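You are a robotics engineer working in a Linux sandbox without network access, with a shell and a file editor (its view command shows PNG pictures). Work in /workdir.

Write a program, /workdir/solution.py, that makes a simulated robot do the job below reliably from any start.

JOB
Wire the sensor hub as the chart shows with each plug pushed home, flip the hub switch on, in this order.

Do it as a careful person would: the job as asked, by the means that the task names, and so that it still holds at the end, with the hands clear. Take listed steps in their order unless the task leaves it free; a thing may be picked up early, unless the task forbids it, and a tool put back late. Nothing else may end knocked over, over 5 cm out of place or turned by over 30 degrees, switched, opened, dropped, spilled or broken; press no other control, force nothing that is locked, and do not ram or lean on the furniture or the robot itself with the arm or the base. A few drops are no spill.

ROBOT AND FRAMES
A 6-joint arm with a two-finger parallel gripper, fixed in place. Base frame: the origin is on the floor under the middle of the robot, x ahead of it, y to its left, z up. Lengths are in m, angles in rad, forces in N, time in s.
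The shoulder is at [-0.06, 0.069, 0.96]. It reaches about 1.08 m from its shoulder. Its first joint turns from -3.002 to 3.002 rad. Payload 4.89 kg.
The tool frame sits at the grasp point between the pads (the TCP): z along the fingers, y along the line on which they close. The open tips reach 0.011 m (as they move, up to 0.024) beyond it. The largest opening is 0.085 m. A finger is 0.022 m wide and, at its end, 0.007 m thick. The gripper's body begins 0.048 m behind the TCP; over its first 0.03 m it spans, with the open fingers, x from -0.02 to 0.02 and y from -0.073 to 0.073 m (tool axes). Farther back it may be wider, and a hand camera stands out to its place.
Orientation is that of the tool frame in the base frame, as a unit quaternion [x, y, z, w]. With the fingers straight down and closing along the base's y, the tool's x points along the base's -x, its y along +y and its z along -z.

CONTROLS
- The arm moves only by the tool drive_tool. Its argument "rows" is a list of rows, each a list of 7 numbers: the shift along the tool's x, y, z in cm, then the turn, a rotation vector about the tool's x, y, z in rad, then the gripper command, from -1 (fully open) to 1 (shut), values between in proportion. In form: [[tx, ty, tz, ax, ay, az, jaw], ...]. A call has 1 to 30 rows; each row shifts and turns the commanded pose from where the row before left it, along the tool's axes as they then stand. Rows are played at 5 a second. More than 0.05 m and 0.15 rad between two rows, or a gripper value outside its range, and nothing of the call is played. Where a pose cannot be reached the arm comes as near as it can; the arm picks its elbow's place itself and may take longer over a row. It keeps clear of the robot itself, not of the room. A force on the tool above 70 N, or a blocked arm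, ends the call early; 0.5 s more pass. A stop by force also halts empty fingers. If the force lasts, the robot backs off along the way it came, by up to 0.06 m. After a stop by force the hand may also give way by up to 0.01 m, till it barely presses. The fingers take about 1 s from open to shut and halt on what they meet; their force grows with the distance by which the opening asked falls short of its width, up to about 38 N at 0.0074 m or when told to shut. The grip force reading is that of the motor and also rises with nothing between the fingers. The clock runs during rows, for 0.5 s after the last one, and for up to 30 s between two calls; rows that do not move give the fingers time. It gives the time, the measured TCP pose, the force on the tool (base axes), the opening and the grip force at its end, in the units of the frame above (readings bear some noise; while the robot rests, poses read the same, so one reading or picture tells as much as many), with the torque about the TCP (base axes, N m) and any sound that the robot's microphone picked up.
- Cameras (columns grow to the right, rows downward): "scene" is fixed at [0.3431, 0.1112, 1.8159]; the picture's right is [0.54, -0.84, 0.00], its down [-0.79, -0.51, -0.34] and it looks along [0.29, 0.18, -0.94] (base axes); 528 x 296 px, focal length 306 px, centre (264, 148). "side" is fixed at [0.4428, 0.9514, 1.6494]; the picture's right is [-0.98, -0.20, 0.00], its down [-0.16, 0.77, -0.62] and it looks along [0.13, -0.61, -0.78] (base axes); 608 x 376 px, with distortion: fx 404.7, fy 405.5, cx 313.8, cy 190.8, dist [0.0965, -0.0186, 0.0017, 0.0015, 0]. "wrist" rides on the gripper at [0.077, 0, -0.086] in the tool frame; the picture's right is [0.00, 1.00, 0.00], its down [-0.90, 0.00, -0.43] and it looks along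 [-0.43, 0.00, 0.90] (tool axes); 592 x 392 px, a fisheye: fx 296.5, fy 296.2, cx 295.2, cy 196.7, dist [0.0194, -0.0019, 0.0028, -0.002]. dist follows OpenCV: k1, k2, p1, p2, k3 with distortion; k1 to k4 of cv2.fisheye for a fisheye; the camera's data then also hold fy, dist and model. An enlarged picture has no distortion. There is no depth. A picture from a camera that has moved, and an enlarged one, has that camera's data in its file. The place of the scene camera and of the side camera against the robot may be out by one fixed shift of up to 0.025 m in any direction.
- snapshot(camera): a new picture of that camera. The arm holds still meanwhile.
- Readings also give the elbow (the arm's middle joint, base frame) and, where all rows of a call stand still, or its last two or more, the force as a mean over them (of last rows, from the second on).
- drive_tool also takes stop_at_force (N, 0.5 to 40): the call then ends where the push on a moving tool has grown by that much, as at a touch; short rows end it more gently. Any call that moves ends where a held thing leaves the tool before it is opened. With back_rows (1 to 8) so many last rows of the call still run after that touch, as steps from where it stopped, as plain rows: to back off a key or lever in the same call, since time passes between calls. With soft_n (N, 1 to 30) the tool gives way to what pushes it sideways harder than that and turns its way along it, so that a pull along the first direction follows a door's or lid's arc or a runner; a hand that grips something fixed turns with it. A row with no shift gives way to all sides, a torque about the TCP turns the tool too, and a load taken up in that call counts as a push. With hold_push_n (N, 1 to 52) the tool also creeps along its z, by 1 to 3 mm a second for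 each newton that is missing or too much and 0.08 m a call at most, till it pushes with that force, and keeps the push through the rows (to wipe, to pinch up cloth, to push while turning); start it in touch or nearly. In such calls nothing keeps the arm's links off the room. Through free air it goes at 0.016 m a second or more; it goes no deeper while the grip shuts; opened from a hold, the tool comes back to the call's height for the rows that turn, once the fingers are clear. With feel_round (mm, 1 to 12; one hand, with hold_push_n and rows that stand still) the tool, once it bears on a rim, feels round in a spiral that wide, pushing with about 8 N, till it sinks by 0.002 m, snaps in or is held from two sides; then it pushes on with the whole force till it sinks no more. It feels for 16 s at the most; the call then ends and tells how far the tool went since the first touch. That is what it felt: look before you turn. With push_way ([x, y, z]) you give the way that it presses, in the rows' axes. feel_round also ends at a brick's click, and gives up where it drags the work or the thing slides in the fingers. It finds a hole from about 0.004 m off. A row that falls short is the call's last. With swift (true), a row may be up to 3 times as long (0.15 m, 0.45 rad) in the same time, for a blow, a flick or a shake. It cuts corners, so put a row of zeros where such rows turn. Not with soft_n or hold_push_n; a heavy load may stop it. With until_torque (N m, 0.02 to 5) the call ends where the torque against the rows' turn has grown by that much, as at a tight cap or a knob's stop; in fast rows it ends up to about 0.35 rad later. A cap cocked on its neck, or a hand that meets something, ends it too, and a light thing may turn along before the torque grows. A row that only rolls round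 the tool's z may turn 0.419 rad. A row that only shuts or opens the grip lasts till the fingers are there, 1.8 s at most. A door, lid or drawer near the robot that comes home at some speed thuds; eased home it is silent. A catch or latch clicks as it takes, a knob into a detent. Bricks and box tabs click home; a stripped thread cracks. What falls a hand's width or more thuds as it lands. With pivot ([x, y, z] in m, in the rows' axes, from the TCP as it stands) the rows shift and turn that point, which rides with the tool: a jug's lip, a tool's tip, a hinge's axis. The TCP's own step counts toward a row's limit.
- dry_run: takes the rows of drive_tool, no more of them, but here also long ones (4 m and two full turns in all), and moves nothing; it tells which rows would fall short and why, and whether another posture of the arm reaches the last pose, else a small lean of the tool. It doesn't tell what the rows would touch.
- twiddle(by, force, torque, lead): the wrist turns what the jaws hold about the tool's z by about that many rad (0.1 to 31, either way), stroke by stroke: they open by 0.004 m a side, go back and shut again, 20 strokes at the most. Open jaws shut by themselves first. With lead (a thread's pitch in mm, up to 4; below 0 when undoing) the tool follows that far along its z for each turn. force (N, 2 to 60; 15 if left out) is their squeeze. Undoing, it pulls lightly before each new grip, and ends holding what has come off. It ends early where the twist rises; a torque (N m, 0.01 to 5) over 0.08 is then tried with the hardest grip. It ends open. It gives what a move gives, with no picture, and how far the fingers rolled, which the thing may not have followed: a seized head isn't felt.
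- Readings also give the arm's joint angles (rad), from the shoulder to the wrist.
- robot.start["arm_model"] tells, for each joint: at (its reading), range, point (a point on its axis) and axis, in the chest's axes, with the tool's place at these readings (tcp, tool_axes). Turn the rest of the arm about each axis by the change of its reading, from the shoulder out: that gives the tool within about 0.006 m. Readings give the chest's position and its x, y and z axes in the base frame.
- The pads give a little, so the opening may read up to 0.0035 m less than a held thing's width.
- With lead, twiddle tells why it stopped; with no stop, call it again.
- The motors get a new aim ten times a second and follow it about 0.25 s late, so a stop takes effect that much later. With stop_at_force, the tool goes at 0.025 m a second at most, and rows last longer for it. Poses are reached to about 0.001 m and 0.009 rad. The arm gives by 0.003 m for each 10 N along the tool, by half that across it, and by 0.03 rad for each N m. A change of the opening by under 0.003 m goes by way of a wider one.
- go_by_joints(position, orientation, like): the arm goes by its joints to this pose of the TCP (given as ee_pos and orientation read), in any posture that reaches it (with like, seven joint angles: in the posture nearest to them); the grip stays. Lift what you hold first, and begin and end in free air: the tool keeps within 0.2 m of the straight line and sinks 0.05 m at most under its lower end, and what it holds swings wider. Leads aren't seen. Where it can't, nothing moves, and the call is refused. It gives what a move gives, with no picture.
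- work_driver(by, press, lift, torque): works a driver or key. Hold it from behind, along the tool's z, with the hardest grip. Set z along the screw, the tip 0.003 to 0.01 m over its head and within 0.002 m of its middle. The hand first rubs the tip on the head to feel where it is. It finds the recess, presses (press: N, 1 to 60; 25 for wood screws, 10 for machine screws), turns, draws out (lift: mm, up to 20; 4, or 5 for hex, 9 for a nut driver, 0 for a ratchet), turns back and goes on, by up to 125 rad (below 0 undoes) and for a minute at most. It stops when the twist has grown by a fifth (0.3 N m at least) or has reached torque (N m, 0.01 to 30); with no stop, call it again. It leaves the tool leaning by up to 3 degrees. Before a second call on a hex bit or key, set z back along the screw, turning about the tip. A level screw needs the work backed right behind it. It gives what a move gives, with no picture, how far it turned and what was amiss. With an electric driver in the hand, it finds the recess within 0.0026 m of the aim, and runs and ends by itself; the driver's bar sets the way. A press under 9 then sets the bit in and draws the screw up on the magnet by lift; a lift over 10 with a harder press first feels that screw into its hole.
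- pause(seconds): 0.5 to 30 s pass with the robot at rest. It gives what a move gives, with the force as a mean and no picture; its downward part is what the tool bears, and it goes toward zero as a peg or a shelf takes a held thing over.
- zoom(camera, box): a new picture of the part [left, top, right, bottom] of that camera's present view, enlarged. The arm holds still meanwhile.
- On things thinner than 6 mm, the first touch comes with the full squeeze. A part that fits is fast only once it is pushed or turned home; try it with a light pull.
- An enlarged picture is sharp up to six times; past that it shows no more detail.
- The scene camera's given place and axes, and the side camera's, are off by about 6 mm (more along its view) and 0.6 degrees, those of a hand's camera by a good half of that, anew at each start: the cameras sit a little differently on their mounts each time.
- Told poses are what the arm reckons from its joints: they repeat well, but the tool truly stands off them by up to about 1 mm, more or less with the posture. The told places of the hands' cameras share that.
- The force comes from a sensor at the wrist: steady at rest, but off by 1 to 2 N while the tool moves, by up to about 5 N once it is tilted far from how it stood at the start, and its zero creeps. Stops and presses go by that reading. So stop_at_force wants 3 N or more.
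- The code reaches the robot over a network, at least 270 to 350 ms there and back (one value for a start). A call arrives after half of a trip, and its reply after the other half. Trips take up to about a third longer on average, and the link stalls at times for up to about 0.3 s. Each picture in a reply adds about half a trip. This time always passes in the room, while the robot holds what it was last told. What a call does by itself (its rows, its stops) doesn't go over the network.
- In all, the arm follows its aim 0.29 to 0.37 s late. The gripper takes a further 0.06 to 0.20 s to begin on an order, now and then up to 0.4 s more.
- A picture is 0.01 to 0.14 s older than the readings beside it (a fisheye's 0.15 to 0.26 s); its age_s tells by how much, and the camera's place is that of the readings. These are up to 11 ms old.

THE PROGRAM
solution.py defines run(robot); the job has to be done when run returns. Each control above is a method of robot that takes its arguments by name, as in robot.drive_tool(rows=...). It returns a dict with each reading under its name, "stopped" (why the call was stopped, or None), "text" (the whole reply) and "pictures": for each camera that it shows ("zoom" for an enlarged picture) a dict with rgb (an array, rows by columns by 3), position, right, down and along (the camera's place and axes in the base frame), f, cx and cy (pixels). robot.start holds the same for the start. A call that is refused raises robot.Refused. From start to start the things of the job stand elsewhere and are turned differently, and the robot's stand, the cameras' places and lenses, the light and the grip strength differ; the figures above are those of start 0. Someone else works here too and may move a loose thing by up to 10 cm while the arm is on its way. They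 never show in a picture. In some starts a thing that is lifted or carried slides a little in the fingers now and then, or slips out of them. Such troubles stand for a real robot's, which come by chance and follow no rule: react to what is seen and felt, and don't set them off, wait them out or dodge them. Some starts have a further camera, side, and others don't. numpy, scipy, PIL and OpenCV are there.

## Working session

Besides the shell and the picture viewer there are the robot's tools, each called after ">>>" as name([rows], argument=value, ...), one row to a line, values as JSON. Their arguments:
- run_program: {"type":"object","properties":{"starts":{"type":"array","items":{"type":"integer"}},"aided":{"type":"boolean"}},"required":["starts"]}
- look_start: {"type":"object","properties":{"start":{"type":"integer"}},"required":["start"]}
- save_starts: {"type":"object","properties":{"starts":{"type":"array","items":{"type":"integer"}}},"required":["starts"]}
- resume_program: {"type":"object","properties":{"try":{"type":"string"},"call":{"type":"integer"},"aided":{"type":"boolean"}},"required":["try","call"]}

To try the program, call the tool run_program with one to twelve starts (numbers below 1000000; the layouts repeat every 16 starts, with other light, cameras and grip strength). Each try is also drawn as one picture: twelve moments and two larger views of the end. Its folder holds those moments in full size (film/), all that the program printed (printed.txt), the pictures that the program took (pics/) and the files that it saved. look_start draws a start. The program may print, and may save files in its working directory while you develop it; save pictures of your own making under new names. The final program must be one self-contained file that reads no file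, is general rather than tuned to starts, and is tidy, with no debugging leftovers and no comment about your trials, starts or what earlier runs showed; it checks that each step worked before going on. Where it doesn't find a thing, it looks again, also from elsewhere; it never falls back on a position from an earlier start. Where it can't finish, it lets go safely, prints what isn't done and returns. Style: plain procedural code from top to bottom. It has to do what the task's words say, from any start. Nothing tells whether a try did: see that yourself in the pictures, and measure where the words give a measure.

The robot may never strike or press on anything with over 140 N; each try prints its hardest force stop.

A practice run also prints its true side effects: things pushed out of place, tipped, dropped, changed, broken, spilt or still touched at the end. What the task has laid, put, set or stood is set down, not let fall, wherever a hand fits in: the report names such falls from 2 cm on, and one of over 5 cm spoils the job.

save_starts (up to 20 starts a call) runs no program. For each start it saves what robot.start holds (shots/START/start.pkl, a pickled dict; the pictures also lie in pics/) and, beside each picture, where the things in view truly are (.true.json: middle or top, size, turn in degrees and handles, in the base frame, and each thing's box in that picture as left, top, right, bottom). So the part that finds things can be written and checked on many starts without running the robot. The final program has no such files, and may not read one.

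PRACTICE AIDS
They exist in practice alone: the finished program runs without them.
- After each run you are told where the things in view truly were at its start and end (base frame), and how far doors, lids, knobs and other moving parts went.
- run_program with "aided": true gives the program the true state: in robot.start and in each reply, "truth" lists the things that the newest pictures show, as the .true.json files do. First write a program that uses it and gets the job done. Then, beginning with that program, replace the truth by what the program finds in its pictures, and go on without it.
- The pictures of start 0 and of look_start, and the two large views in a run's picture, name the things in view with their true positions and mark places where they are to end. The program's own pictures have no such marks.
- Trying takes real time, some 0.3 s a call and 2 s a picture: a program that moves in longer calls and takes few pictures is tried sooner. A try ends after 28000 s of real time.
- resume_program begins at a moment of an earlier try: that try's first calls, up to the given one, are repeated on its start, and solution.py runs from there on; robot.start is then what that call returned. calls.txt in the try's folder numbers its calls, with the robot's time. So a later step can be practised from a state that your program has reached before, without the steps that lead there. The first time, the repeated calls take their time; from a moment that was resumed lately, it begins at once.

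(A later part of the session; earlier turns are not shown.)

```bash
cd /workdir && cat dev/parts/p4.py dev/parts/p5.py | head -c 29000
```

```text
# ---------------------------------------------------------------- choosing a hold

def obstacle_points(cell):
    """Points on the faces of the row, on what stands on top of it, and on the seated plugs and their cables."""
    along = np.arange(cell["sockets"][0] - 0.035, cell["sockets"][-1] + 0.035, 0.01)
    profile = [(0.0, z) for z in np.linspace(0.01, BOX_HEIGHT, 6)] + [(0.018, 0.10), (0.018, TOPPER_HEIGHT)]
    points = [(x, y, z) for x, z in profile for y in along]
    for y in cell["plugged"]:
        points += [(-x, y + side * BODY_HALF_WIDTH, SOCKET_HEIGHT + BODY_HALF_WIDTH)
                   for x in (0.0, 0.01, 0.02, 0.03) for side in (-1, 1)]
        points += [(-x, y, SOCKET_HEIGHT) for x in (0.04, 0.05, 0.06, 0.07, 0.08)]
    return np.array(points)


def hand_fits(cell, obstacles, position, axes, opening, margin):
    """Whether the hand reaches this pose and, come along its fingers, keeps clear of the obstacle points."""
    x, y, z = ((obstacles - position) @ axes).T
    height = TIP_REACH - z
    half = opening / 2
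    across = np.interp(height, [0, 0.0375, 0.052, 0.095], [half + FINGER_THICKNESS, half + 0.015, half + 0.032, 0.066])
    depth = np.select([height < 0.042, height < 0.10], [PAD_HALF_WIDTH, 0.019], 0.04)
    fingers = (height > -margin) & (np.abs(y) < across + margin) & (np.abs(x) < depth + margin)
    camera = (height > 0.085) & (np.abs(y) < 0.04) & (x > 0) & (x < 0.105)
    return in_reach(cell, position - 0.01 * axes[:, 2], axes) and not (fingers | camera).any()


def clutter_at(bench, colour, point, yaw, half_width, opening):
    """What is in the way of fingers round a thing at this point: a cost, and whether they come down on a cable."""
    along, across = np.mgrid[-0.012:0.0121:0.001, -0.027:0.0271:0.001]
    points = point + along[..., None] * heading(yaw) + across[..., None] * heading(yaw + 90)
    outside = np.abs(across) > half_width + 0.003
    jaws, tips, fingers = (np.abs(across) < opening / 2 + width for width in (0.002, FINGER_THICKNESS + 0.001, 0.014))
    thick = on_map(bench, bench["thick"], points)
    thin = on_map(bench, bench["things"] & ~bench["thick"], points)
    foreign = sum(on_map(bench, mask, points) for other, mask in bench["cables"].items() if other != colour)
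    care = 1 if half_width > CABLE_RADIUS else 4
    cost = 60 * thick[tips & outside].mean() + 5 * care * thick[fingers & outside].mean() + 40 * foreign[jaws].mean()
    cost += care * (2 * thin[tips & outside].mean() + 3 * thin[jaws & outside].mean())
    return cost, thin[tips & outside].mean() > 0.02


def hand_pose(cell, obstacles, point, yaw, pitch, opening, floor):
    """A pose for taking hold round a point, its tips over the floor, rolled as little as the obstacles allow."""
    corners = np.array([(x * PAD_HALF_WIDTH, y * (opening / 2 + FINGER_THICKNESS), TIP_REACH)
                        for x in (-1, 1) for y in (-1, 1)])
    for roll in sorted(range(-24, 25, 4), key=abs):
        axes = turn(heading(yaw), roll) @ hand_axes(yaw, pitch)
        position = point - GRIP_DEPTH * axes[:, 2]
        short = max(floor - (position + corners @ axes.T)[:, 2].min(), 0) / -axes[2, 2]
        position -= short * axes[:, 2]
        if short < 0.0075 and hand_fits(cell, obstacles, position, axes, opening, 0.003):
            return {"position": position, "axes": axes, "yaw": yaw, "point": point, "opening": opening,
                    "cost": abs(roll) / 12 + 100 * short + 2.5 * repeats(cell, point)}
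    return None


def repeats(cell, point):
    """How often the fingers have gone to this point, or near it, already."""
    return sum(np.exp(-np.sum((point - other) ** 2) / 0.012 ** 2) for other in cell["tried"])


def wrist_yaws(cell, point, yaw, lean):
    """The ways in which the wrist can take up a yaw, or nearly."""
    least, most = yaw_limits(cell, point, hand_axes(yaw, lean))
    ways = wrapped(yaw) + np.array([-360, 0, 360])
    return [np.clip(way, least, most) for way in ways if least - 13 < way < most + 13]


def body_holds(cell, plug, socket, middle_yaw):
    """The holds on a plug's body. Those that are ready serve for plugging in, the others to lay it out anew."""
    obstacles = obstacle_points(cell)
    home = np.array([-BODY_HALF_LENGTH, socket, SOCKET_HEIGHT])
    holds = []
    for offset in (-0.003, -0.006, 0.0, 0.004, 0.009, 0.014, -0.014, -0.020):
        point = plug["middle"] + offset * plug_axes(plug["yaw"], plug["pitch"])[:, 0]
        clutter, on_cable = clutter_at(plug["bench"], plug["colour"], point, plug["yaw"],
                                       BODY_HALF_WIDTH, GRASP_OPENING)
        for way, lean in ((1, LEAN), (1, 5), (1, 25), (-1, 0), (-1, LEAN)):
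            tilt = np.clip(lean + way * plug["pitch"], -25, 35)
            lean = tilt - way * plug["pitch"]
            grip = (offset * X - GRIP_DEPTH * hand_axes(0, lean)[:, 2])
            ready = way > 0 and abs(offset + 0.003) < 0.004 and 0 < lean < 30 and in_reach(
                cell, home + grip, hand_axes(0, lean))
            for yaw in wrist_yaws(cell, point, plug["yaw"] + 90 * (1 - way), tilt):
                hold = hand_pose(cell, obstacles, point, yaw, tilt, GRASP_OPENING, 0.004 if on_cable else 0.001)
                if hold:
                    hold["cost"] += clutter + 40 * abs(offset + 0.004) + abs(lean - LEAN) / 15
                    hold["cost"] += (abs(yaw - middle_yaw) > 180) + (0 if ready else 3.5)
                    holds.append({**hold, "ready": ready, "lean": lean, "grip": grip, "way": way,
                                  "widths": (LEAST_WIDTH if ready else CABLE_RADIUS,
                                             FLAT_WIDTH if on_cable else CORNER_WIDTH)})
    return holds


def cable_holds(cell, bench, colour, track, best):
    """The holds along a cable's track, the cheaper the nearer they are to its best point."""
    obstacles = obstacle_points(cell)
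    holds = []
    for k, (point, yaw) in enumerate(track):
        for opening, extra in ((GRASP_OPENING, 0.0), (NARROW_OPENING, 0.7)):
            hold = hand_pose(cell, obstacles, point, wrapped(2 * yaw) / 2, 0, opening, 0.0)
            if hold and hold["position"][2] < TIP_REACH + 0.002:
                clutter, _ = clutter_at(bench, colour, point, yaw, CABLE_RADIUS, opening)
                hold["cost"] += 4.5 + extra + clutter + 0.3 * abs(k - best)
                holds.append({**hold, "ready": False, "way": 0, "widths": (0.0015, 0.006)})
    return holds


def crowding(bench, colour, spots):
    """How bad these spots are for laying down a plug of this colour: near other things, the row or the edge."""
    crowd = bench["thick"] | ~bench["top"] | (bench["things"] & ~closed(bench["colours"][colour], 2))
    crowd = cv2.GaussianBlur(crowd.astype(np.float32), (0, 0), 14)
    return 5 * on_map(bench, crowd, spots) + 10 * np.abs(spots[:, 0] - OPEN_BENCH)


def parting_holds(cell, bench, colour):
    """Where a lead's plugs lie side by side: holds on their cables, each with a goal away from the other plug."""
    pair = loose_plugs(cell, bench, [colour])
    if len(pair) != 2 or np.linalg.norm(pair[0]["middle"] - pair[1]["middle"]) > 0.03:
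        return []
    holds = []
    for plug, twin in (pair, pair[::-1]):
        across = heading(plug["yaw"] + 90)
        shift = 0.06 * across * np.sign(across @ (plug["middle"] - twin["middle"]))
        extra = crowding(bench, colour, (plug["middle"] + shift)[None])[0] - 1.8
        holds += [{**hold, "cost": hold["cost"] + extra, "goal": hold["point"] + shift}
                  for hold in cable_holds(cell, bench, colour, loose_track(plug, 5), 0)]
    return holds


def cheapest(holds):
    return min(holds, key=lambda hold: hold["cost"], default=None)


# ---------------------------------------------------------------- choosing the next step

def hanging_line(cell, colour):
    """Points along where a lead lies, seen from above, once both its plugs are in."""
    right, left = cell["wiring"][colour]
    depth = 0.04 + np.sqrt((LEAD_LENGTH / 2 - 0.015) ** 2 - ((left - right) / 2) ** 2)
    part = np.sin(np.linspace(-np.pi / 2, np.pi / 2, 60))
    x = -0.04 - (depth - 0.04) * (1 - part ** 2)
    return np.column_stack([x, (right + left) / 2 + part * (left - right) / 2, 0 * x])


def back_way(pair):
    """The sign of y in which a loose lead's bend lies from its plugs."""
    return -np.sign(sum(heading(plug["yaw"])[1] for plug in pair))


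def parking_lane(plugs, pair):
    """The x along which a lead is drawn back: its own near the sockets if that is free, or else further out."""
    x, y, _ = np.mean([plug["middle"] for plug in pair], 0)
    behind = [plug["middle"][0] for plug in plugs
              if plug["colour"] != pair[0]["colour"] and back_way(pair) * (plug["middle"][1] - y) > 0]
    return min(x, -0.07) if x > -0.12 and max(behind, default=-1) < -0.13 else np.clip(x, -0.19, -0.17)


def room_needed(cell, pair, lane, line, gap):
    """How far along y to draw a lead back so that another won't come to lie on its plugs along this line.

    A lead whose sockets are behind it must also come out from under the other, or it would hook round it.
    """
    back = back_way(pair)
    x, y, _ = np.mean([plug["middle"] for plug in pair], 0)
    behind = back * (np.mean(cell["wiring"][pair[0]["colour"]]) - y) > 0
    most = np.clip(PARKING_REACH - back * (y - np.mean(cell["sockets"])), 0, 0.3)
    for shift in np.arange(0, most, 0.01):
        moved = np.array([(lane - x) * min(shift / 0.25, 1), back * shift, 0.0])
        ways = np.vstack([line - plug["middle"] * [1, 1, 0] - moved for plug in pair])
        blocked = behind and ((np.abs(ways[:, 0]) < gap) & (back * ways[:, 1] > 0)).any()
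        if np.linalg.norm(ways, axis=1).min() > gap and not blocked:
            return shift
    return most if most > 0.04 else 0.0


def leads_in_the_way(cell, plugs, colour, line):
    """The loose leads on whose plugs a lead would come to lie: their plugs, and where to draw them back."""
    found = []
    for other in COLOURS:
        pair = [plug for plug in plugs if plug["colour"] == other]
        if other != colour and len(pair) == 2:
            lane = parking_lane(plugs, pair)
            least, ample = (room_needed(cell, pair, lane, line, gap) for gap in (0.03, 0.05))
            if least:
                found.append((pair, lane, back_way(pair) * min(ample, least + 0.04)))
    return sorted(found, key=lambda lead: -abs(lead[2]))


def next_lead(cell, plugs):
    """A lead that is begun comes first, then those that lie near the sockets, from the left.

    A lead waits while plugs lie before its sockets. One that has made way already goes before it must do so again.
    """
    drawn = {colour for colour, reason in cell["drawn"] if not free_sockets(cell, reason)}

    def cost(colour):
        own = [plug["middle"][0] for plug in plugs if plug["colour"] == colour]
        free = free_sockets(cell, colour)
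        delay = 0.5 * cell["setbacks"].count(colour)
        if len(free) == 1 or not own:
            return delay + (-5 if len(free) == 1 else 15)
        others = [plug["middle"] for plug in plugs if plug["colour"] != colour]
        before = sum(np.exp(-((y - socket) / 0.09) ** 2) * np.clip(1 + x / 0.17, 0, 1)
                     for x, y, _ in others for socket in free)
        again = sum(pair[0]["colour"] in drawn
                    for pair, _, _ in leads_in_the_way(cell, plugs, colour, hanging_line(cell, colour)))
        return (delay + 3 * (2 - len(own)) - 20 * np.mean(own) - 4 * np.mean(free) + 2.5 * before
                + 6 * again - 2 * (colour in drawn))

    return min((colour for colour in COLOURS if free_sockets(cell, colour)), key=cost)


def next_plug(cell, pair):
    """The plug of a lead to take next, its socket, and the middle of the yaws from which it turns without a loop.

    The left plug goes to the left socket. The one with the longer way goes first: that opens the lead's
    bend and draws its twin after it, towards the sockets and away from the bench's edge.
    """
    right, left = cell["wiring"][pair[0]["colour"]]
    free = free_sockets(cell, pair[0]["colour"])
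    if len(free) == 1:
        return pair[0], free[0], 110 if free[0] == left else -110
    leftwards = sum(heading(plug["yaw"] + 90) for plug in pair)
    pair = sorted(pair, key=lambda plug: plug["middle"] @ leftwards)
    if np.mean([plug["middle"][1] for plug in pair]) < (right + left) / 2:
        return pair[-1], left, 0
    return pair[0], right, 0


# ---------------------------------------------------------------- handling plugs

def heard(cell, sound):
    return any(sound in line for line in cell["heard"])


def holds_body(cell):
    return LEAST_WIDTH < cell["reading"]["width"] < CORNER_WIDTH


def let_go(cell):
    """Opens the fingers a little and draws them back along their own way."""
    width = cell["reading"]["width"]
    set_opening(cell, max(min(width + 0.009, GRASP_OPENING), width + 0.003))
    shift_by(cell, -0.04 * tool_pose(cell)[1][:, 2], 8, stop_at_force=SNAG_FORCE)
    rest(cell)


def nudge_aside(cell, opening):
    """Opens the fingers on what they have come down on, which pushes it aside, and resets them."""
    forward = tool_pose(cell)[1][:, 2]
    shift_by(cell, 0.002 * forward, 2)
    cell["opening"] = opening + SPREAD
    shift_by(cell, 0.001 * forward, 4)
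    shift_by(cell, -0.012 * forward, 2)
    cell["opening"] = opening
    rest(cell, 3)


def take(cell, hold):
    """Closes the fingers at a hold. Tells whether they have what they went for."""
    position, axes, opening = hold["position"], hold["axes"], hold["opening"]
    cell["tried"].append(hold["point"])
    travel(cell, position - 0.045 * axes[:, 2], hold["yaw"], axes, opening)
    room = hand_fits(cell, obstacle_points(cell), position, axes, opening + SPREAD, 0.002)
    for nudges_left in (2, 1, 0):
        move(cell, (position, axes), step=0.005, stop_at_force=8)
        short = tool_pose(cell)[0][2] - position[2]
        if not (nudges_left and room and 0.003 < short < 0.013):
            break
        nudge_aside(cell, opening)
    if short < 0.005:
        set_opening(cell, SHUT)
        rest(cell)
        if hold["widths"][0] < cell["reading"]["width"] < hold["widths"][1]:
            return True
    let_go(cell)
    return False


def set_down(cell):
    """Lowers what the fingers hold to the bench and leaves it there."""
    position, axes = tool_pose(cell)
    move(cell, (position * [1, 1, 0] + (TIP_REACH + 0.004) * Z, axes), step=0.005, stop_at_force=5)
    let_go(cell)


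def pull_through(cell, poses):
    """Takes what is held from pose to pose. Where its lead snags, it goes back a little. Tells whether it got there."""
    poses = [(within_reach(cell, position, axes), axes) for position, axes in poses]
    corners = [tool_pose(cell)[0]] + [position for position, _ in poses]
    if move(cell, *poses, step=0.015, stop_at_force=SNAG_FORCE):
        return True
    position, axes = tool_pose(cell)
    path = np.vstack([np.linspace(start, end, 20) for start, end in zip(corners, corners[1:])])
    done = path[:np.linalg.norm(path - position, axis=1).argmin() + 1]
    earlier = [point for point in done if np.linalg.norm(point - position) > 0.04]
    move(cell, (earlier[-1] if earlier else path[0], axes), step=0.015, stop_at_force=SNAG_FORCE)
    return False


def carry(cell, hold, goal, yaw, axes, height):
    """Takes what is held to a pose: first low, out from under other leads, then turning at the given height."""
    start = tool_pose(cell)[0]
    low = min(height, CARRY_HEIGHT)
    poses = []
    for along, inward, turned, z in ((0, 0, 0, low - 0.02), (0.22, 0.6, 0, low), (0.45, 1, 0.25, height),
                                     (0.65, 1, 0.6, height), (0.9, 1, 1, height), (1, 1, 1, goal[2])):
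        x, y, _ = start + (goal - start) * [inward, along, 0]
        poses.append((np.array([x, y, max(z, start[2])]), between(hold["axes"], hold["yaw"], axes, yaw, turned)))
    return pull_through(cell, poses)


def drag(cell, hold, goal, yaw):
    """Takes what is held low over the bench to a new place and leaves it there."""
    start, axes = tool_pose(cell)
    low = max(start[2], TIP_REACH)
    pull_through(cell, [(np.append(start[:2] + part * (goal[:2] - start[:2]), low + lift),
                         between(axes, hold["yaw"], hand_axes(yaw), yaw, part))
                        for part, lift in ((0, 0.012), (0.3, 0.022), (1, 0.022))])
    set_down(cell)


def draw_back(cell, pair, lane, shift):
    """Draws a whole lead along the bench by its cable, held near its bend."""
    colour = pair[0]["colour"]
    middle = np.mean([plug["middle"] - 0.11 * heading(plug["yaw"]) for plug in pair], 0) * [1, 1, 0]
    bench = bench_map(look_at(cell, middle, 0.38 * Z, SURVEY_BOX), middle, 0.2)
    hold = cheapest([hold for plug in loose_plugs(cell, bench, [colour])
                     for hold in cable_holds(cell, bench, colour, loose_track(plug, 18)[2:], 14)
                     if in_reach(cell, hold["position"] + 0.6 * shift * Y, hold["axes"])])
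    if hold and take(cell, hold):
        aside = np.clip(lane - hold["point"][0], -0.7 * abs(shift), 0.7 * abs(shift))
        drag(cell, hold, hold["point"] + [aside, shift, 0], 90 * np.sign(hold["yaw"]))


def lay_out(cell, plug, hold):
    """Takes a plug, or draws it by its cable, to a clear spot where the hand gets at it better."""
    colour = plug["colour"]
    shifts = np.array([length * heading(way) for length in (0.05, 0.07, 0.09, 0.11) for way in range(0, 360, 20)])
    spots, goals = plug["middle"] + shifts, hold["point"] + shifts
    costs = crowding(plug["bench"], colour, spots) + 5 * np.linalg.norm(shifts, axis=1)
    costs += 10 * (goals[:, 0] > LANE) + 30 * np.maximum(-0.24 - goals[:, 0], 0)
    costs += [10 * (not in_reach(cell, goal, hand_axes())) for goal in goals]
    away = hold["point"] - plug["middle"]
    for y in set(cell["wiring"][colour]) & set(cell["plugged"]):
        tether = 0.85 * (LEAD_LENGTH - np.linalg.norm(away))
        costs += 30 * np.maximum(np.linalg.norm(goals - seated_boot(y), axis=1) - tether, 0)
    if not hold["way"]:
        trailing = np.interp(np.linalg.norm(away), [0.05, 0.10], [0.3, 2.5])
        costs -= trailing * shifts @ away / np.linalg.norm(shifts, axis=1) / np.linalg.norm(away)
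    twist = np.clip(-wrapped(plug["yaw"]), -45, 45) if hold["way"] else 0
    drag(cell, hold, goals[costs.argmin()], np.clip(hold["yaw"] + twist, -130, 130))


def haul_in(cell, hold, socket, tether):
    """Lifts a lead that hangs over the bench's edge and lays it down along the bench."""
    boot, start = seated_boot(socket), hold["position"]
    side = 1 if start[1] < socket else -1
    poses = []
    for x, aside, z, twist in ((-0.18, -0.02, 0.14, 0), (-0.04, 0.03, 0.24, 10), (-0.06, 0.13, 0.17, 30),
                               (-0.09, 0.17, 0.06, 45)):
        way = np.array([x, start[1] + side * aside, z]) - boot
        way *= min(tether / np.linalg.norm(way), 1)
        poses.append((boot + way, hand_axes(hold["yaw"] + side * twist)))
    pull_through(cell, poses)
    set_down(cell)


def fetch(cell, colour):
    """Follows a lead from its socket and draws its hidden or hanging plug out onto the open bench."""
    socket, = set(cell["wiring"][colour]) & set(cell["plugged"])
    bench, track = seated_track(cell, colour, socket)
    hold = cheapest(cable_holds(cell, bench, colour, track[:11:-1], 1))
    if hold and take(cell, hold):
        end, yaw = track[-1]
        if on_map(bench, bench["top"], end[None] - 0.025 * X)[0] < 0.5:
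            steps = np.argmin([np.linalg.norm(point - hold["point"]) for point, _ in track])
            haul_in(cell, hold, socket, 0.0085 * steps)
        else:
            lay_out(cell, {"colour": colour, "middle": end - PLUG_HALF_LENGTH * heading(yaw), "bench": bench}, hold)


def line_up(cell, pose, hole):
    """Lines the held plug up with a hole, as level as the hand has room for. Tells whether that worked."""
    position, axes = tool_pose(cell)
    pin = pose[:3] + (PLUG_HALF_LENGTH - 0.003) * plug_axes(0, pose[3])[:, 0]
    obstacles = obstacle_points(cell)
    for left_over in (0, 3, -3, 6, -6, 9, -9):
        level = turn(Y, pose[3] - left_over)
        home = hole + (PIN_LENGTH - 0.003) * X + level @ (position - pin)
        if hand_fits(cell, obstacles, home, level @ axes, 2 * BODY_HALF_WIDTH, 0.001):
            return move(cell, (home - (PIN_LENGTH + 0.004) * X, level @ axes), step=0.01)
    return False


def push_home(cell):
    """Pushes the lined-up plug in, feeling for the hole if the pin meets its rim."""
    before = len(cell["heard"])
    shift_by(cell, (PIN_LENGTH + 0.010) * X, 8, stop_at_force=PUSH_FORCE)
    if not any("snap" in line for line in cell["heard"][before:]) and holds_body(cell):
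        way = [float(value) for value in X @ tool_pose(cell)[1]]
        drive(cell, [np.zeros(6)] * 5, hold_push_n=PUSH_FORCE, feel_round=4, push_way=way)
    return any("snap" in line for line in cell["heard"][before:])


def plug_in(cell, colour, hold, socket):
    """Carries the held plug to its socket and pushes it home, or else lays it down again."""
    axes = hand_axes(0, hold["lean"])
    lane = np.array([LANE, socket, CARRY_HEIGHT])
    front = np.array([-PLUG_HALF_LENGTH - 0.028, socket, SOCKET_HEIGHT])
    swings = len(free_sockets(cell, colour)) == 2
    if carry(cell, hold, lane, 0, axes, SWING_HEIGHT if swings else CARRY_HEIGHT):
        for _ in range(3):
            move(cell, (front + hold["grip"], axes), step=0.015)
            if not holds_body(cell):
                break
            view = look(cell, HAND_BOX)
            pose = plug_seen(view, colour, np.append(front, 0), [0.012, 0.002, 0.009, 25])
            if pose is None or not line_up(cell, pose, hole_seen(view, socket)):
                break
            if push_home(cell):
                cell["plugged"][socket] = colour
                let_go(cell)
                return True
            shift_by(cell, -0.02 * X, 3)
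            rest(cell)
        move(cell, (lane - 0.02 * X, hand_axes(0, 5)), step=0.015)
    set_down(cell)
    return False


def check_socket(cell, socket):
    """Looks whether a plug still sits home. One that has crept out is pushed in again."""
    colour = cell["plugged"].pop(socket)
    home = np.array([-BODY_HALF_LENGTH, socket, SOCKET_HEIGHT])
    for aside, slack in ((0.0, 0.0007), (0.015, 0.001), (-0.015, 0.002), (0.0, 0.002)):
        view = look_at(cell, home, [-0.10, aside, 0.17], SOCKET_BOX)
        pose = plug_seen(view, colour, np.append(home - 0.005 * X, 0), [0.008, 0.003, 0, 0])
        if pose is not None and pose[0] > home[0] - slack:
            cell["plugged"][socket] = colour
            return
        if pose is not None:
            axes = hand_axes(0, LEAN)
            hold = {"position": pose[:3] - GRIP_DEPTH * axes[:, 2], "axes": axes, "yaw": 0, "point": pose[:3]}
            if take(cell, {**hold, "opening": GRASP_OPENING, "widths": (LEAST_WIDTH, CORNER_WIDTH)}):
                shift_by(cell, (home[0] - pose[0] + 0.006) * X, 6, stop_at_force=PUSH_FORCE)
                let_go(cell)


def make_room(cell, plugs, colour, line):
    """Draws back one lead that is in the way of this line, or first one that is in that lead's way.

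    Tells whether there was one.
    """
    for pair, lane, shift in leads_in_the_way(cell, plugs, colour, line):
        other = pair[0]["colour"]
        if cell["drawn"].count((other, colour)) < 2:
            start = np.array([lane, pair[0]["middle"][1] + shift, 0.0])
            parked = np.linspace(start, start + np.sign(shift) * 0.55 * LEAD_LENGTH * Y, 30)
            if not make_room(cell, [plug for plug in plugs if plug["colour"] != colour], other, parked):
                cell["drawn"].append((other, colour))
                draw_back(cell, pair, lane, shift)
            return True
    return False


def work_on(cell, colour, pair):
    """Plugs in one plug of a lead, or else brings it to where it is easier to take. Tells whether it went in."""
    hold = None
    if pair:
        rough, socket, middle_yaw = next_plug(cell, pair)
        plug = close_look(cell, rough)
        holds = body_holds(cell, plug, socket, middle_yaw) if plug else []
        if plug or len(free_sockets(cell, colour)) == 2:
            plug = plug or rough
            holds += cable_holds(cell, plug["bench"], colour, loose_track(plug, 14)[1:], 1)
            holds += parting_holds(cell, plug["bench"], colour)
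        hold = cheapest(holds)
    if len(free_sockets(cell, colour)) == 1 and (hold is None or hold["cost"] > 11):
        fetch(cell, colour)
    elif hold and take(cell, hold):
        if hold["ready"]:
            return plug_in(cell, colour, hold, socket)
        if "goal" in hold:
            drag(cell, hold, hold["goal"], hold["yaw"])
        else:
            lay_out(cell, plug, hold)
    return False


def wire_up(cell):
    """Plugs in lead after lead until a look at each socket finds its plug home."""
    for attempt in range(MOST_ATTEMPTS):
        if heard(cell, "pop") or len(cell["plugged"]) == SOCKET_COUNT:
            cell["heard"].clear()
            for socket in sorted(cell["plugged"]):
                check_socket(cell, socket)
        missing = [colour for colour in COLOURS if free_sockets(cell, colour)]
        if not missing:
            return
        aside = 0.04 * (attempt % 3 - 1)
        plugs = survey(cell, missing, STATIONS[1:-1] + aside)
        if any(sum(plug["colour"] == colour for plug in plugs) < 2 == len(free_sockets(cell, colour))
               for colour in missing):
            plugs = survey(cell, missing, STATIONS - aside)
        colour = next_lead(cell, plugs)
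        if len(free_sockets(cell, colour)) == 2 and make_room(cell, plugs, colour, hanging_line(cell, colour)):
            continue
        if not work_on(cell, colour, [plug for plug in plugs if plug["colour"] == colour]):
            cell["setbacks"].append(colour)
    raise Trouble("not all leads are plugged in")


# ---------------------------------------------------------------- the switch

def turn_knob(cell, middle, yaw):
    """Takes the knob by its blade and turns it to its stop at ON."""
    position, axes = middle * [1, 1, 0] + (KNOB_HEIGHT + 0.011) * Z, hand_axes(yaw)
    travel(cell, position + 0.035 * Z, yaw, axes, GRASP_OPENING)
    if move(cell, (position, axes), step=0.005, stop_at_force=8):
        set_opening(cell, SHUT)
        rest(cell)
        if abs(cell["reading"]["width"] - KNOB_THICKNESS) < 0.003:
            drive(cell, [[0, 0, 0, 0, 0, np.radians(yaw - KNOB_ON + 1) / 28]] * 28, until_torque=0.4)
    let_go(cell)


def switch_on(cell):
    """Turns the knob until a look finds its mark at ON."""
    for aside in (0.0, 0.005, -0.005, 0.01, -0.01, 0.0):
        knob = knob_seen(look_at(cell, np.array([KNOB_SETBACK, 0.0, KNOB_HEIGHT]), [-0.01, aside, 0.2], SOCKET_BOX))
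        if knob and abs(knob[1] - KNOB_ON) < 7:
            return
        if knob and abs(knob[1]) < 55:
            turn_knob(cell, *knob)
    raise Trouble("the knob did not turn to ON")


# ---------------------------------------------------------------- the job

def withdraw(cell):
    """Sets down whatever the fingers hold and takes the hand clear of the bench."""
    if cell["opening"] == SHUT:
        position, axes = tool_pose(cell)
        if position[0] < LANE:
            set_down(cell)
        else:
            let_go(cell)
    rise(cell)
    position, axes = tool_pose(cell)
    move(cell, (within_reach(cell, np.append(position[:2], max(position[2], CLEAR_HEIGHT)), axes), axes))


def run(robot):
    """Does the job. The cell holds the robot's last reading and all that has been found out or done."""
    cell = {"robot": robot, "reading": robot.start, "opening": FULL_OPENING, "heard": [],
            "mount": np.zeros(6), "origin": np.array([0, 0, ROUGH_BENCH_HEIGHT]), "axes": np.eye(3),
            "plugged": {}, "tried": [], "setbacks": [], "drawn": []}
    try:
        find_row(cell)
        cell["sockets"], labels = measure_sockets(cell)
        cell["wiring"] = read_chart(cell, cell["sockets"], labels)
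        wire_up(cell)
        switch_on(cell)
        print("The hub is wired as the chart shows and switched on.")
    except (Trouble, robot.Refused) as trouble:
        unwired = [colour for colour in COLOURS if list(cell["plugged"].values()).count(colour) < 2]
        print(f"Not done, as {trouble}. Leads not plugged in: {', '.join(unwired) or 'none'}. The hub is not on.")
    withdraw(cell)
```

```bash
cd /workdir && cp solution.py dev/solution_v7_clean.py && cat dev/mk.sh && cat dev/dbg_log.py | head -120 && cat dev/bl.sh && cat dev/res.py
```

```text
#!/bin/bash
# mk.sh [debug part] : builds dev/S.py and solution.py
cd /workdir; cat dev/parts/p[0-9].py > dev/S.py
if [ -n "$1" ]; then cat dev/S.py $(for p in "$@"; do echo dev/parts/$p.py; done) > solution.py; else cp dev/S.py solution.py; fi
#!/bin/bash
# bl.sh dir from to : very brief log
dev/lg.sh $1 ${2:-0} ${3:-99999} 400 | grep -v -e hole_seen -e 'touch : snap' -e ' fit_outline' -e '   feel ' | sed -e 's/;[01]\.[0-9]*)/)/g; s/ score=[0-9.]*//; s/ err .*//; s/the force on the tool changed[^[]*/touch /; s/stop_at_force | //; s/ready=True/R/; s/ready=False/-/; s/lean=/l/; s/\([0-9]\)\.[0-9]\([] ,}]\)/\1\2/g; s/  */ /g' | awk -v S=${4:-1} 'S==1 || !/survey/' | cut -c1-190
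# res.py DIR call [body-file] : builds solution.py that resumes with the cell state of that moment
import sys,subprocess; sys.path.insert(0,'dev')
from mos import *
d,n=sys.argv[1],int(sys.argv[2]); L=load('runs/'+d); c=[e for e in L if e['n']<=n][-1]['cell']
body=open(sys.argv[3]).read() if len(sys.argv)>3 else "    wire_up(cell)\n"
r=lambda v: 'np.array(%r)'%np.asarray(v).tolist()
open('dev/parts/dbg_res.py','w').write(f'''

def _run(robot):
    cell = {{"robot": robot, "reading": robot.start, "opening": FULL_OPENING, "heard": [], "tried": [], "setbacks": [], "drawn": [],
            "mount": {r(c['mount'])}, "origin": {r(c['origin'])}, "axes": {r(c['axes'])}, "sockets": {[float(y) for y in c['sockets']]},
            "wiring": { {k:[float(y) for y in v] for k,v in c['wiring'].items()} }, "plugged": { {float(k):v for k,v in c['plugged'].items()} }}}
    _C["cell"] = cell
{body}
def shoulder(cell):
    return (np.array([0.06, 0.0, 0.96]) - cell["origin"]) @ cell["axes"]
''')
subprocess.run(['dev/mk.sh','dbg_log','dbg_res'])
print(c['plugged'])cat: dev/dbg_log.py: No such file or directory
```

```bash
cd /workdir && cat dev/parts/p3.py
```

```text
# ---------------------------------------------------------------- finding plugs

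def bench_map(view, middle, reach):
    """The bench round a point as seen from above: where each colour is, and any other thing."""
    corner = [middle[0] - reach, middle[1] - reach, BODY_HALF_WIDTH]
    points = sheet_points(corner, X, Y, 2 * reach, 2 * reach, MAP_STEP)
    picture = cv2.GaussianBlur(view["rgb"], (0, 0), 0.8)
    picture[max(int(view["centre"][1] + FINGER_SLOPE * view["f"]), 0):] = 0
    rgb = sample(view, points, picture)
    red, blue = chroma(rgb)
    in_front = points[..., 0] < -0.002
    bench = opened(is_bench(rgb), 3) & in_front
    if not bench.any():
        return None
    tint = np.median(red[bench])
    bench &= red < 0.7 * tint
    whole = blobs(closed(bench, 10), 1)[0]
    outline = cv2.convexHull(np.argwhere(whole)[:, ::-1].astype(np.int32))
    top = cv2.erode(cv2.fillConvexPoly(np.zeros(bench.shape, np.uint8), outline, 1), disc(1)) > 0
    nearest = ndimage.distance_transform_edt(~(bench & top), return_distances=False, return_indices=True)
    light = np.log(rgb.sum(-1) + 18.0)
    light -= cv2.GaussianBlur(light[tuple(nearest)], (0, 0), 6)
    colours = {colour: mask & in_front for colour, mask in hues(rgb).items()}
    strong = np.any(list(colours.values()), 0)
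    grey = top & ~strong & (red > 0.5 * tint)
    colours["white"] = grey & (light > 0.2)
    dark = (light < -0.3) & (red > 0.65 * tint) & (np.hypot(red, blue) < 0.45) & (rgb.max(-1) > 0)
    return {"view": view, "points": points, "top": top, "colours": colours, "dark": dark,
            "things": grey | strong, "thick": opened(grey | strong, 4),
            "cables": {colour: opened(mask, 1) for colour, mask in colours.items()}}


def on_map(bench, image, points):
    """The values of one of a bench map's images where these points show in it."""
    flat = slide_to(bench["view"], points, 2, BODY_HALF_WIDTH) - bench["points"][0, 0]
    return ndimage.map_coordinates(image, np.moveaxis(flat[..., 1::-1] / MAP_STEP, -1, 0), float, order=1)


def plug_pattern():
    """Points round a plug whose pin is at +x, with weights for its own colour, for dark and for any thing."""
    y, x = np.mgrid[-14:15, -40:41] * MAP_STEP
    body = (np.abs(x) < BODY_HALF_LENGTH) & (np.abs(y) < BODY_HALF_WIDTH)
    axis = np.abs(y) < 0.0035
    rim = (np.abs(x) < BODY_HALF_LENGTH + 0.006) & ~body & ~axis
    pin, boot = (axis & (side * x > 0.017) & (side * x < 0.026) for side in (1, -1))
    tail = (np.abs(y) < 0.0015) & (x < -0.029)
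    parts = ([(body, 0.6), (rim, -0.4), (tail, 0.12), (boot, -0.2)], [(boot, 0.3), (pin, -0.08)],
             [(pin, 0.1)])
    weights = np.dstack([sum(part * weight / part.sum() for part, weight in layer) for layer in parts])
    return np.dstack([x, y, 0 * x]), weights.astype(np.float32)


def plug_layers(bench, colour):
    layers = np.dstack([bench["colours"][colour], bench["dark"], bench["things"]])
    return cv2.GaussianBlur(layers.astype(np.float32), (0, 0), 1)


def best_match(layers, spot, reach):
    """The best match of the plug's pattern within reach of a pixel: score, pixel and yaw."""
    _, weights = plug_pattern()
    half = np.array(weights.shape[1::-1]) // 2 + reach
    matches = []
    for yaw in range(-180, 180, 4):
        frame = turn(Z, yaw)[:2, :2]
        patch = cv2.warpAffine(layers, np.column_stack([frame, spot - frame @ half]), (2 * half + 1).tolist(),
                               flags=cv2.INTER_LINEAR | cv2.WARP_INVERSE_MAP)
        _, score, _, place = cv2.minMaxLoc(cv2.matchTemplate(patch, weights, cv2.TM_CCORR))
        matches.append((score, spot + frame @ (np.array(place) - reach), yaw))
    return max(matches, key=lambda match: match[0])


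def plugs_on(bench, colour):
    """The plugs of one colour on a bench map, each with its middle, its pin's yaw and a score."""
    layers = plug_layers(bench, colour)
    searched = np.ones(layers.shape[:2], np.float32)
    plugs = []
    for _ in range(8):
        density = cv2.GaussianBlur(layers[..., 0], (0, 0), 6) * searched
        _, peak, _, spot = cv2.minMaxLoc(density)
        if peak < 0.45:
            break
        score, pixel, yaw = best_match(layers, np.array(spot), 16)
        if score < PLUG_SCORE:
            cv2.circle(searched, spot, 18, 0, -1)
            continue
        middle = bench["points"][0, 0] + np.append(pixel * MAP_STEP, 0)
        x, y, _ = np.moveaxis((bench["points"] - middle) @ turn(Z, yaw), -1, 0)
        layers[(np.abs(x) < PLUG_HALF_LENGTH) & (np.abs(y) < BODY_HALF_WIDTH + 0.001)] = 0
        plugs.append({"colour": colour, "middle": middle, "yaw": yaw, "pitch": 0, "score": score, "bench": bench})
    return plugs


def loose_plugs(cell, bench, colours):
    """The plugs on a bench map, without those in sockets."""
    if bench is None:
        return []
    taken = [slide_to(bench["view"], np.array([-BODY_HALF_LENGTH, y, SOCKET_HEIGHT]), 2, BODY_HALF_WIDTH)
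             for y in cell["plugged"]]
    return [plug for colour in colours for plug in plugs_on(bench, colour)
            if all(np.linalg.norm(plug["middle"] - place) > 0.018 for place in taken)]


def survey(cell, colours, stations):
    """Looks down from stations along the row for loose plugs of these colours, at most as many as are missing."""
    stations = np.mean(cell["sockets"]) + stations
    if tool_pose(cell)[0][1] > stations[1]:
        stations = stations[::-1]
    seen = []
    for y in stations:
        view = look_at(cell, [-0.145, y, 0.0], 0.38 * Z, SURVEY_BOX)
        seen += loose_plugs(cell, bench_map(view, [-0.16, y], 0.25), colours)

    def slant(plug):
        return np.linalg.norm((plug["middle"] - plug["bench"]["view"]["position"])[:2])

    plugs = []
    for plug in sorted(seen, key=lambda plug: 0.7 * slant(plug) - plug["score"]):
        same = [other for other in plugs if other["colour"] == plug["colour"]]
        apart = [0.012 if other["bench"] is plug["bench"] else 0.026 for other in same]
        if len(same) < len(free_sockets(cell, plug["colour"])) and all(
                np.linalg.norm(plug["middle"] - other["middle"]) > least for other, least in zip(same, apart)):
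            plugs.append(plug)
    return plugs


def free_sockets(cell, colour):
    return [y for y in cell["wiring"][colour] if y not in cell["plugged"]]


def plug_axes(yaw, pitch):
    return turn(Z, yaw) @ turn(Y, -pitch)


def close_look(cell, plug):
    """Finds a plug again from close above, and its height and pitch from a second view. Or gives None."""
    target = plug["middle"] * [1, 1, 0]
    first = bench_map(look_at(cell, target, [-0.01, 0.0, 0.29], CLOSE_BOX), target, 0.13)
    plug = min(loose_plugs(cell, first, [plug["colour"]]), default=None,
               key=lambda other: np.linalg.norm(other["middle"] - target))
    if plug is None or np.linalg.norm(plug["middle"] - target) > 0.03:
        return None
    eye = first["view"]["position"]
    offset = eye - target + [-0.06, -0.13 if target[1] > -0.1 else 0.13, -0.03]
    second = bench_map(look_at(cell, target, offset, CLOSE_BOX), target, 0.08)
    if second is None:
        return None
    points, weights = plug_pattern()
    maps = [(bench, plug_layers(bench, plug["colour"])) for bench in (first, second)]

    def mismatch(pose):
        spots = pose[:3] / 1000 + points @ plug_axes(*2 * pose[3:]).T
        return -sum((on_map(bench, layers[..., k], spots) * weights[..., k]).sum()
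                    for bench, layers in maps for k in range(3)) / 2

    line = plug["middle"] - eye
    start = min((np.array([*1000 * (eye + line * (z - eye[2]) / line[2]), plug["yaw"] / 2, pitch / 2])
                 for z in np.arange(0.0075, 0.05, 0.004) for pitch in (-24, -12, 0, 12, 24)), key=mismatch)
    fit = minimize(mismatch, start, method="Nelder-Mead",
                   options={"initial_simplex": start + 2 * np.eye(6, 5), "xatol": 0.1, "fatol": 0.001})
    if -fit.fun < PLUG_SCORE:
        return None
    middle = np.append(fit.x[:2] / 1000, max(fit.x[2] / 1000 - 0.0015, BODY_HALF_WIDTH))
    steepest = np.degrees(np.arcsin(min((middle[2] - BODY_HALF_WIDTH) / BODY_HALF_LENGTH, 0.6)))
    return {**plug, "middle": middle, "yaw": 2 * fit.x[3], "pitch": np.clip(2 * fit.x[4], -steepest, steepest),
            "score": -fit.fun}


def cable_track(bench, colour, boot, yaw, steps):
    """Follows a cable from a plug's boot, 1 cm a step, to its end or to the bench's edge.

    Gives points on it, each with the yaw back towards that plug.
    """
    own = cv2.GaussianBlur(bench["colours"][colour].astype(np.float32), (0, 0), 1.5)
    evidence = np.maximum(own, 0.45 * bench["things"]) - 0.45
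    turns = np.arange(-30, 31, 6)
    paths, yaws, scores = slide_to(bench["view"], boot, 2, CABLE_RADIUS)[None, None], np.array([[yaw]]), np.zeros(1)
    best = (0.0, [])
    for _ in range(steps):
        ways = np.radians(yaws[:, -1:] + turns)
        ways = 0.01 * np.stack([np.cos(ways), np.sin(ways), 0 * ways], -1)
        ends = paths[:, -1:] - ways
        gains = np.mean([on_map(bench, evidence, ends + part * ways) for part in (0, 0.33, 0.67)], 0)
        again = (np.linalg.norm(ends[:, :, None] - paths[:, None], axis=-1) < 0.0065).any(-1)
        totals = scores[:, None] + gains - again - 0.1 * (turns / 30) ** 2
        totals[on_map(bench, bench["top"], ends) < 0.5] = -np.inf
        order = np.argsort(-totals.ravel())[:np.isfinite(totals).sum()]
        if len(order) == 0:
            break
        _, firsts = np.unique(np.round(ends.reshape(-1, 3)[order] / 0.002), axis=0, return_index=True)
        old, new = np.divmod(order[np.sort(firsts)[:120]], len(turns))
        paths = np.concatenate([paths[old], ends[old, new, None]], 1)
        yaws, scores = np.column_stack([yaws[old], yaws[old, -1] + turns[new]]), totals[old, new]
        if scores[0] > best[0]:
            best = (scores[0], list(zip(paths[0, 1:], yaws[0, 1:])))
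    return best[1]


def loose_track(plug, steps):
    boot = plug["middle"] - PLUG_HALF_LENGTH * plug_axes(plug["yaw"], plug["pitch"])[:, 0]
    return cable_track(plug["bench"], plug["colour"], boot, plug["yaw"], steps)


def seated_boot(socket):
    return np.array([-BODY_HALF_LENGTH - PLUG_HALF_LENGTH, socket, SOCKET_HEIGHT])


def seated_track(cell, colour, socket):
    """Looks at the cable that leaves a socket, then again from over its middle. Gives a bench map and the track."""
    track = []
    for _ in range(2):
        y = (socket + track[-1][0][1]) / 2 if track else socket
        bench = bench_map(look_at(cell, [-0.16, y, 0.0], 0.42 * Z, SURVEY_BOX), [-0.16, y], 0.28)
        track = cable_track(bench, colour, seated_boot(socket), 0, round(LEAD_LENGTH / 0.01)) if bench else []
    return bench, track


def plug_outline(sight):
    """Points and outward normals of a plug's outline as seen from behind and above. Its pin is at +x."""
    ahead = np.array([-sight[2], 0.0, sight[0]]) / np.hypot(sight[0], sight[2])
    edges = []

    def line(start, end, rounding, normal, count):
        edges.extend((point + rounding * normal, normal) for point in np.linspace(start, end, count))

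    def arc(x, radius, rounding, sign, count):
        for angle in np.linspace(-0.9, 0.9, count):
            across, up = np.sin(angle) * Y, np.cos(angle)
            normal = sign * (across + up * ahead)
            edges.append((x * X + radius * (across + up * Z) + rounding * normal, normal))

    line([0.0117, -0.0045, 0.0042], [0.0117, 0.0045, 0.0042], 0.0033, ahead, 16)
    arc(0.0253, 0.0022, 0.0017, 1, 12)
    arc(-BODY_HALF_LENGTH, 0.0049, 0, 1, 16)
    arc(-PLUG_HALF_LENGTH, 0.0031, 0, -1, 8)
    for side in (-Y, Y):
        line(0.0042 * (side + Z) + 0.0117 * X, 0.0042 * (side + Z) - 0.0117 * X, 0.0029, side, 8)
        line(0.0042 * (side + Z) - 0.0117 * X, 0.0042 * (side - Z) - 0.0117 * X, 0.0031, side, 6)
        line(0.0046 * side - [0.0117, 0, 0.0042], 0.0052 * side - [0.0117, 0, 0.0042], 0.003, -ahead, 3)
        line(0.0039 * side + 0.022 * X, 0.0039 * side + 0.025 * X, 0, side, 5)
        line(0.0047 * side - 0.016 * X, 0.0033 * side - 0.026 * X, 0, side, 9)
    return [np.array(part) for part in zip(*edges)]


def fit_outline(view, outline, guess, spans):
    """Searches that far round a guess (x, y, z, pitch) for the pose at which the picture changes most
    sharply across an outline. Gives the pose and that contrast."""
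    points, normals = outline
    red, blue = chroma(view["rgb"])
    features = np.dstack([red, blue, 0.7 * np.log(view["rgb"].sum(-1, np.float32) + 18)])
    scale = view["f"] / np.linalg.norm(guess[:3] - view["position"])
    spans, steps = np.array(spans, float), np.array([0.001, 0.001, 0.001, 5.0])
    candidates = [(0.0, np.array(guess, float))]
    for blur, kept in ((0.0007, 8), (0.00035, 3), (0.0002, 1)):
        ranges = [np.arange(-round(span / step), round(span / step) + 1) * step for span, step in zip(spans, steps)]
        grid = np.stack(np.meshgrid(*ranges), -1)
        image = cv2.GaussianBlur(features, (0, 0), blur * scale)
        peaks = []
        for _, pose in candidates:
            poses = (pose + grid).reshape(-1, 4)
            axes = Rotation.from_rotvec(np.radians(poses[:, 3:]) * -Y).as_matrix().transpose(0, 2, 1)
            outside, inside = (sample(view, poses[:, None, :3] + (points + gap * normals) @ axes, image)
                               for gap in (blur, -blur))
            change = np.linalg.norm(outside - inside, axis=-1)
            scores = (change / (change + 0.25)).mean(1)
            highest = ndimage.maximum_filter(scores.reshape(grid.shape[:-1]), 5).ravel()
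            peaks += [(scores[k], poses[k]) for k in np.flatnonzero(scores == highest)]
        candidates = sorted(peaks, key=lambda peak: -peak[0])[:kept]
        spans, steps = np.minimum(spans, steps * [3.2, 0.8, 3.2, 1.2]), steps / 2.5
    return candidates[0][::-1]


def plug_seen(view, colour, guess, spans):
    """The pose (x, y, z, pitch) of a plug that points at the sockets, if it shows near the guess."""
    pose, score = fit_outline(view, plug_outline(guess[:3] - view["position"]), guess, spans)
    top = sheet_points([-0.009, -0.004, BODY_HALF_WIDTH], X, Y, 0.018, 0.008, 0.001)
    masks = hues(sample(view, pose[:3] + top @ plug_axes(0, pose[3]).T))
    masks["white"] = ~np.any(list(masks.values()), 0)
    return pose if score > OUTLINE_SCORE and max(masks, key=lambda name: masks[name].mean()) == colour else None


def hole_seen(view, socket):
    """The middle of a socket's hole, corrected by this view if it shows there."""
    angles = np.linspace(0, 2 * np.pi, 48, endpoint=False)
    normals = np.outer(np.sin(angles), Y) + np.outer(np.cos(angles), Z)
    known = np.array([0.0, socket, SOCKET_HEIGHT])
    pose, score = fit_outline(view, (SOCKET_RADIUS * normals, normals), np.append(known, 0), [0, 0.003, 0.004, 0])
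    return known + (pose[:3] - known) * [0, 1, 0.5] if score > 0.4 else known


def knob_seen(view):
    """The switch knob's middle and the yaw of its white mark, seen from straight above. Or None."""
    step = 0.0004
    points = sheet_points([KNOB_SETBACK - 0.05, -0.05, KNOB_HEIGHT], X, Y, 0.1, 0.1, step)
    red = chroma(sample(view, points))[0] > 0.25
    whole = closed(red, 0.003 / step)
    discs, marks = blobs(opened(whole, 0.009 / step), 1500), blobs(opened(whole & ~red, 1), 60)
    if not discs or not marks:
        return None
    middle = slide_to(view, points[discs[0]].mean(0), 2, BOX_HEIGHT + 0.006)
    mark = slide_to(view, points[marks[0]], 2, KNOB_HEIGHT + 0.01)[:, :2]
    way = np.linalg.eigh(np.cov(mark.T))[1][:, 1]
    way *= np.sign(way @ (mark.mean(0) - middle[:2]))
    return middle, np.degrees(np.arctan2(way[1], way[0]))
```

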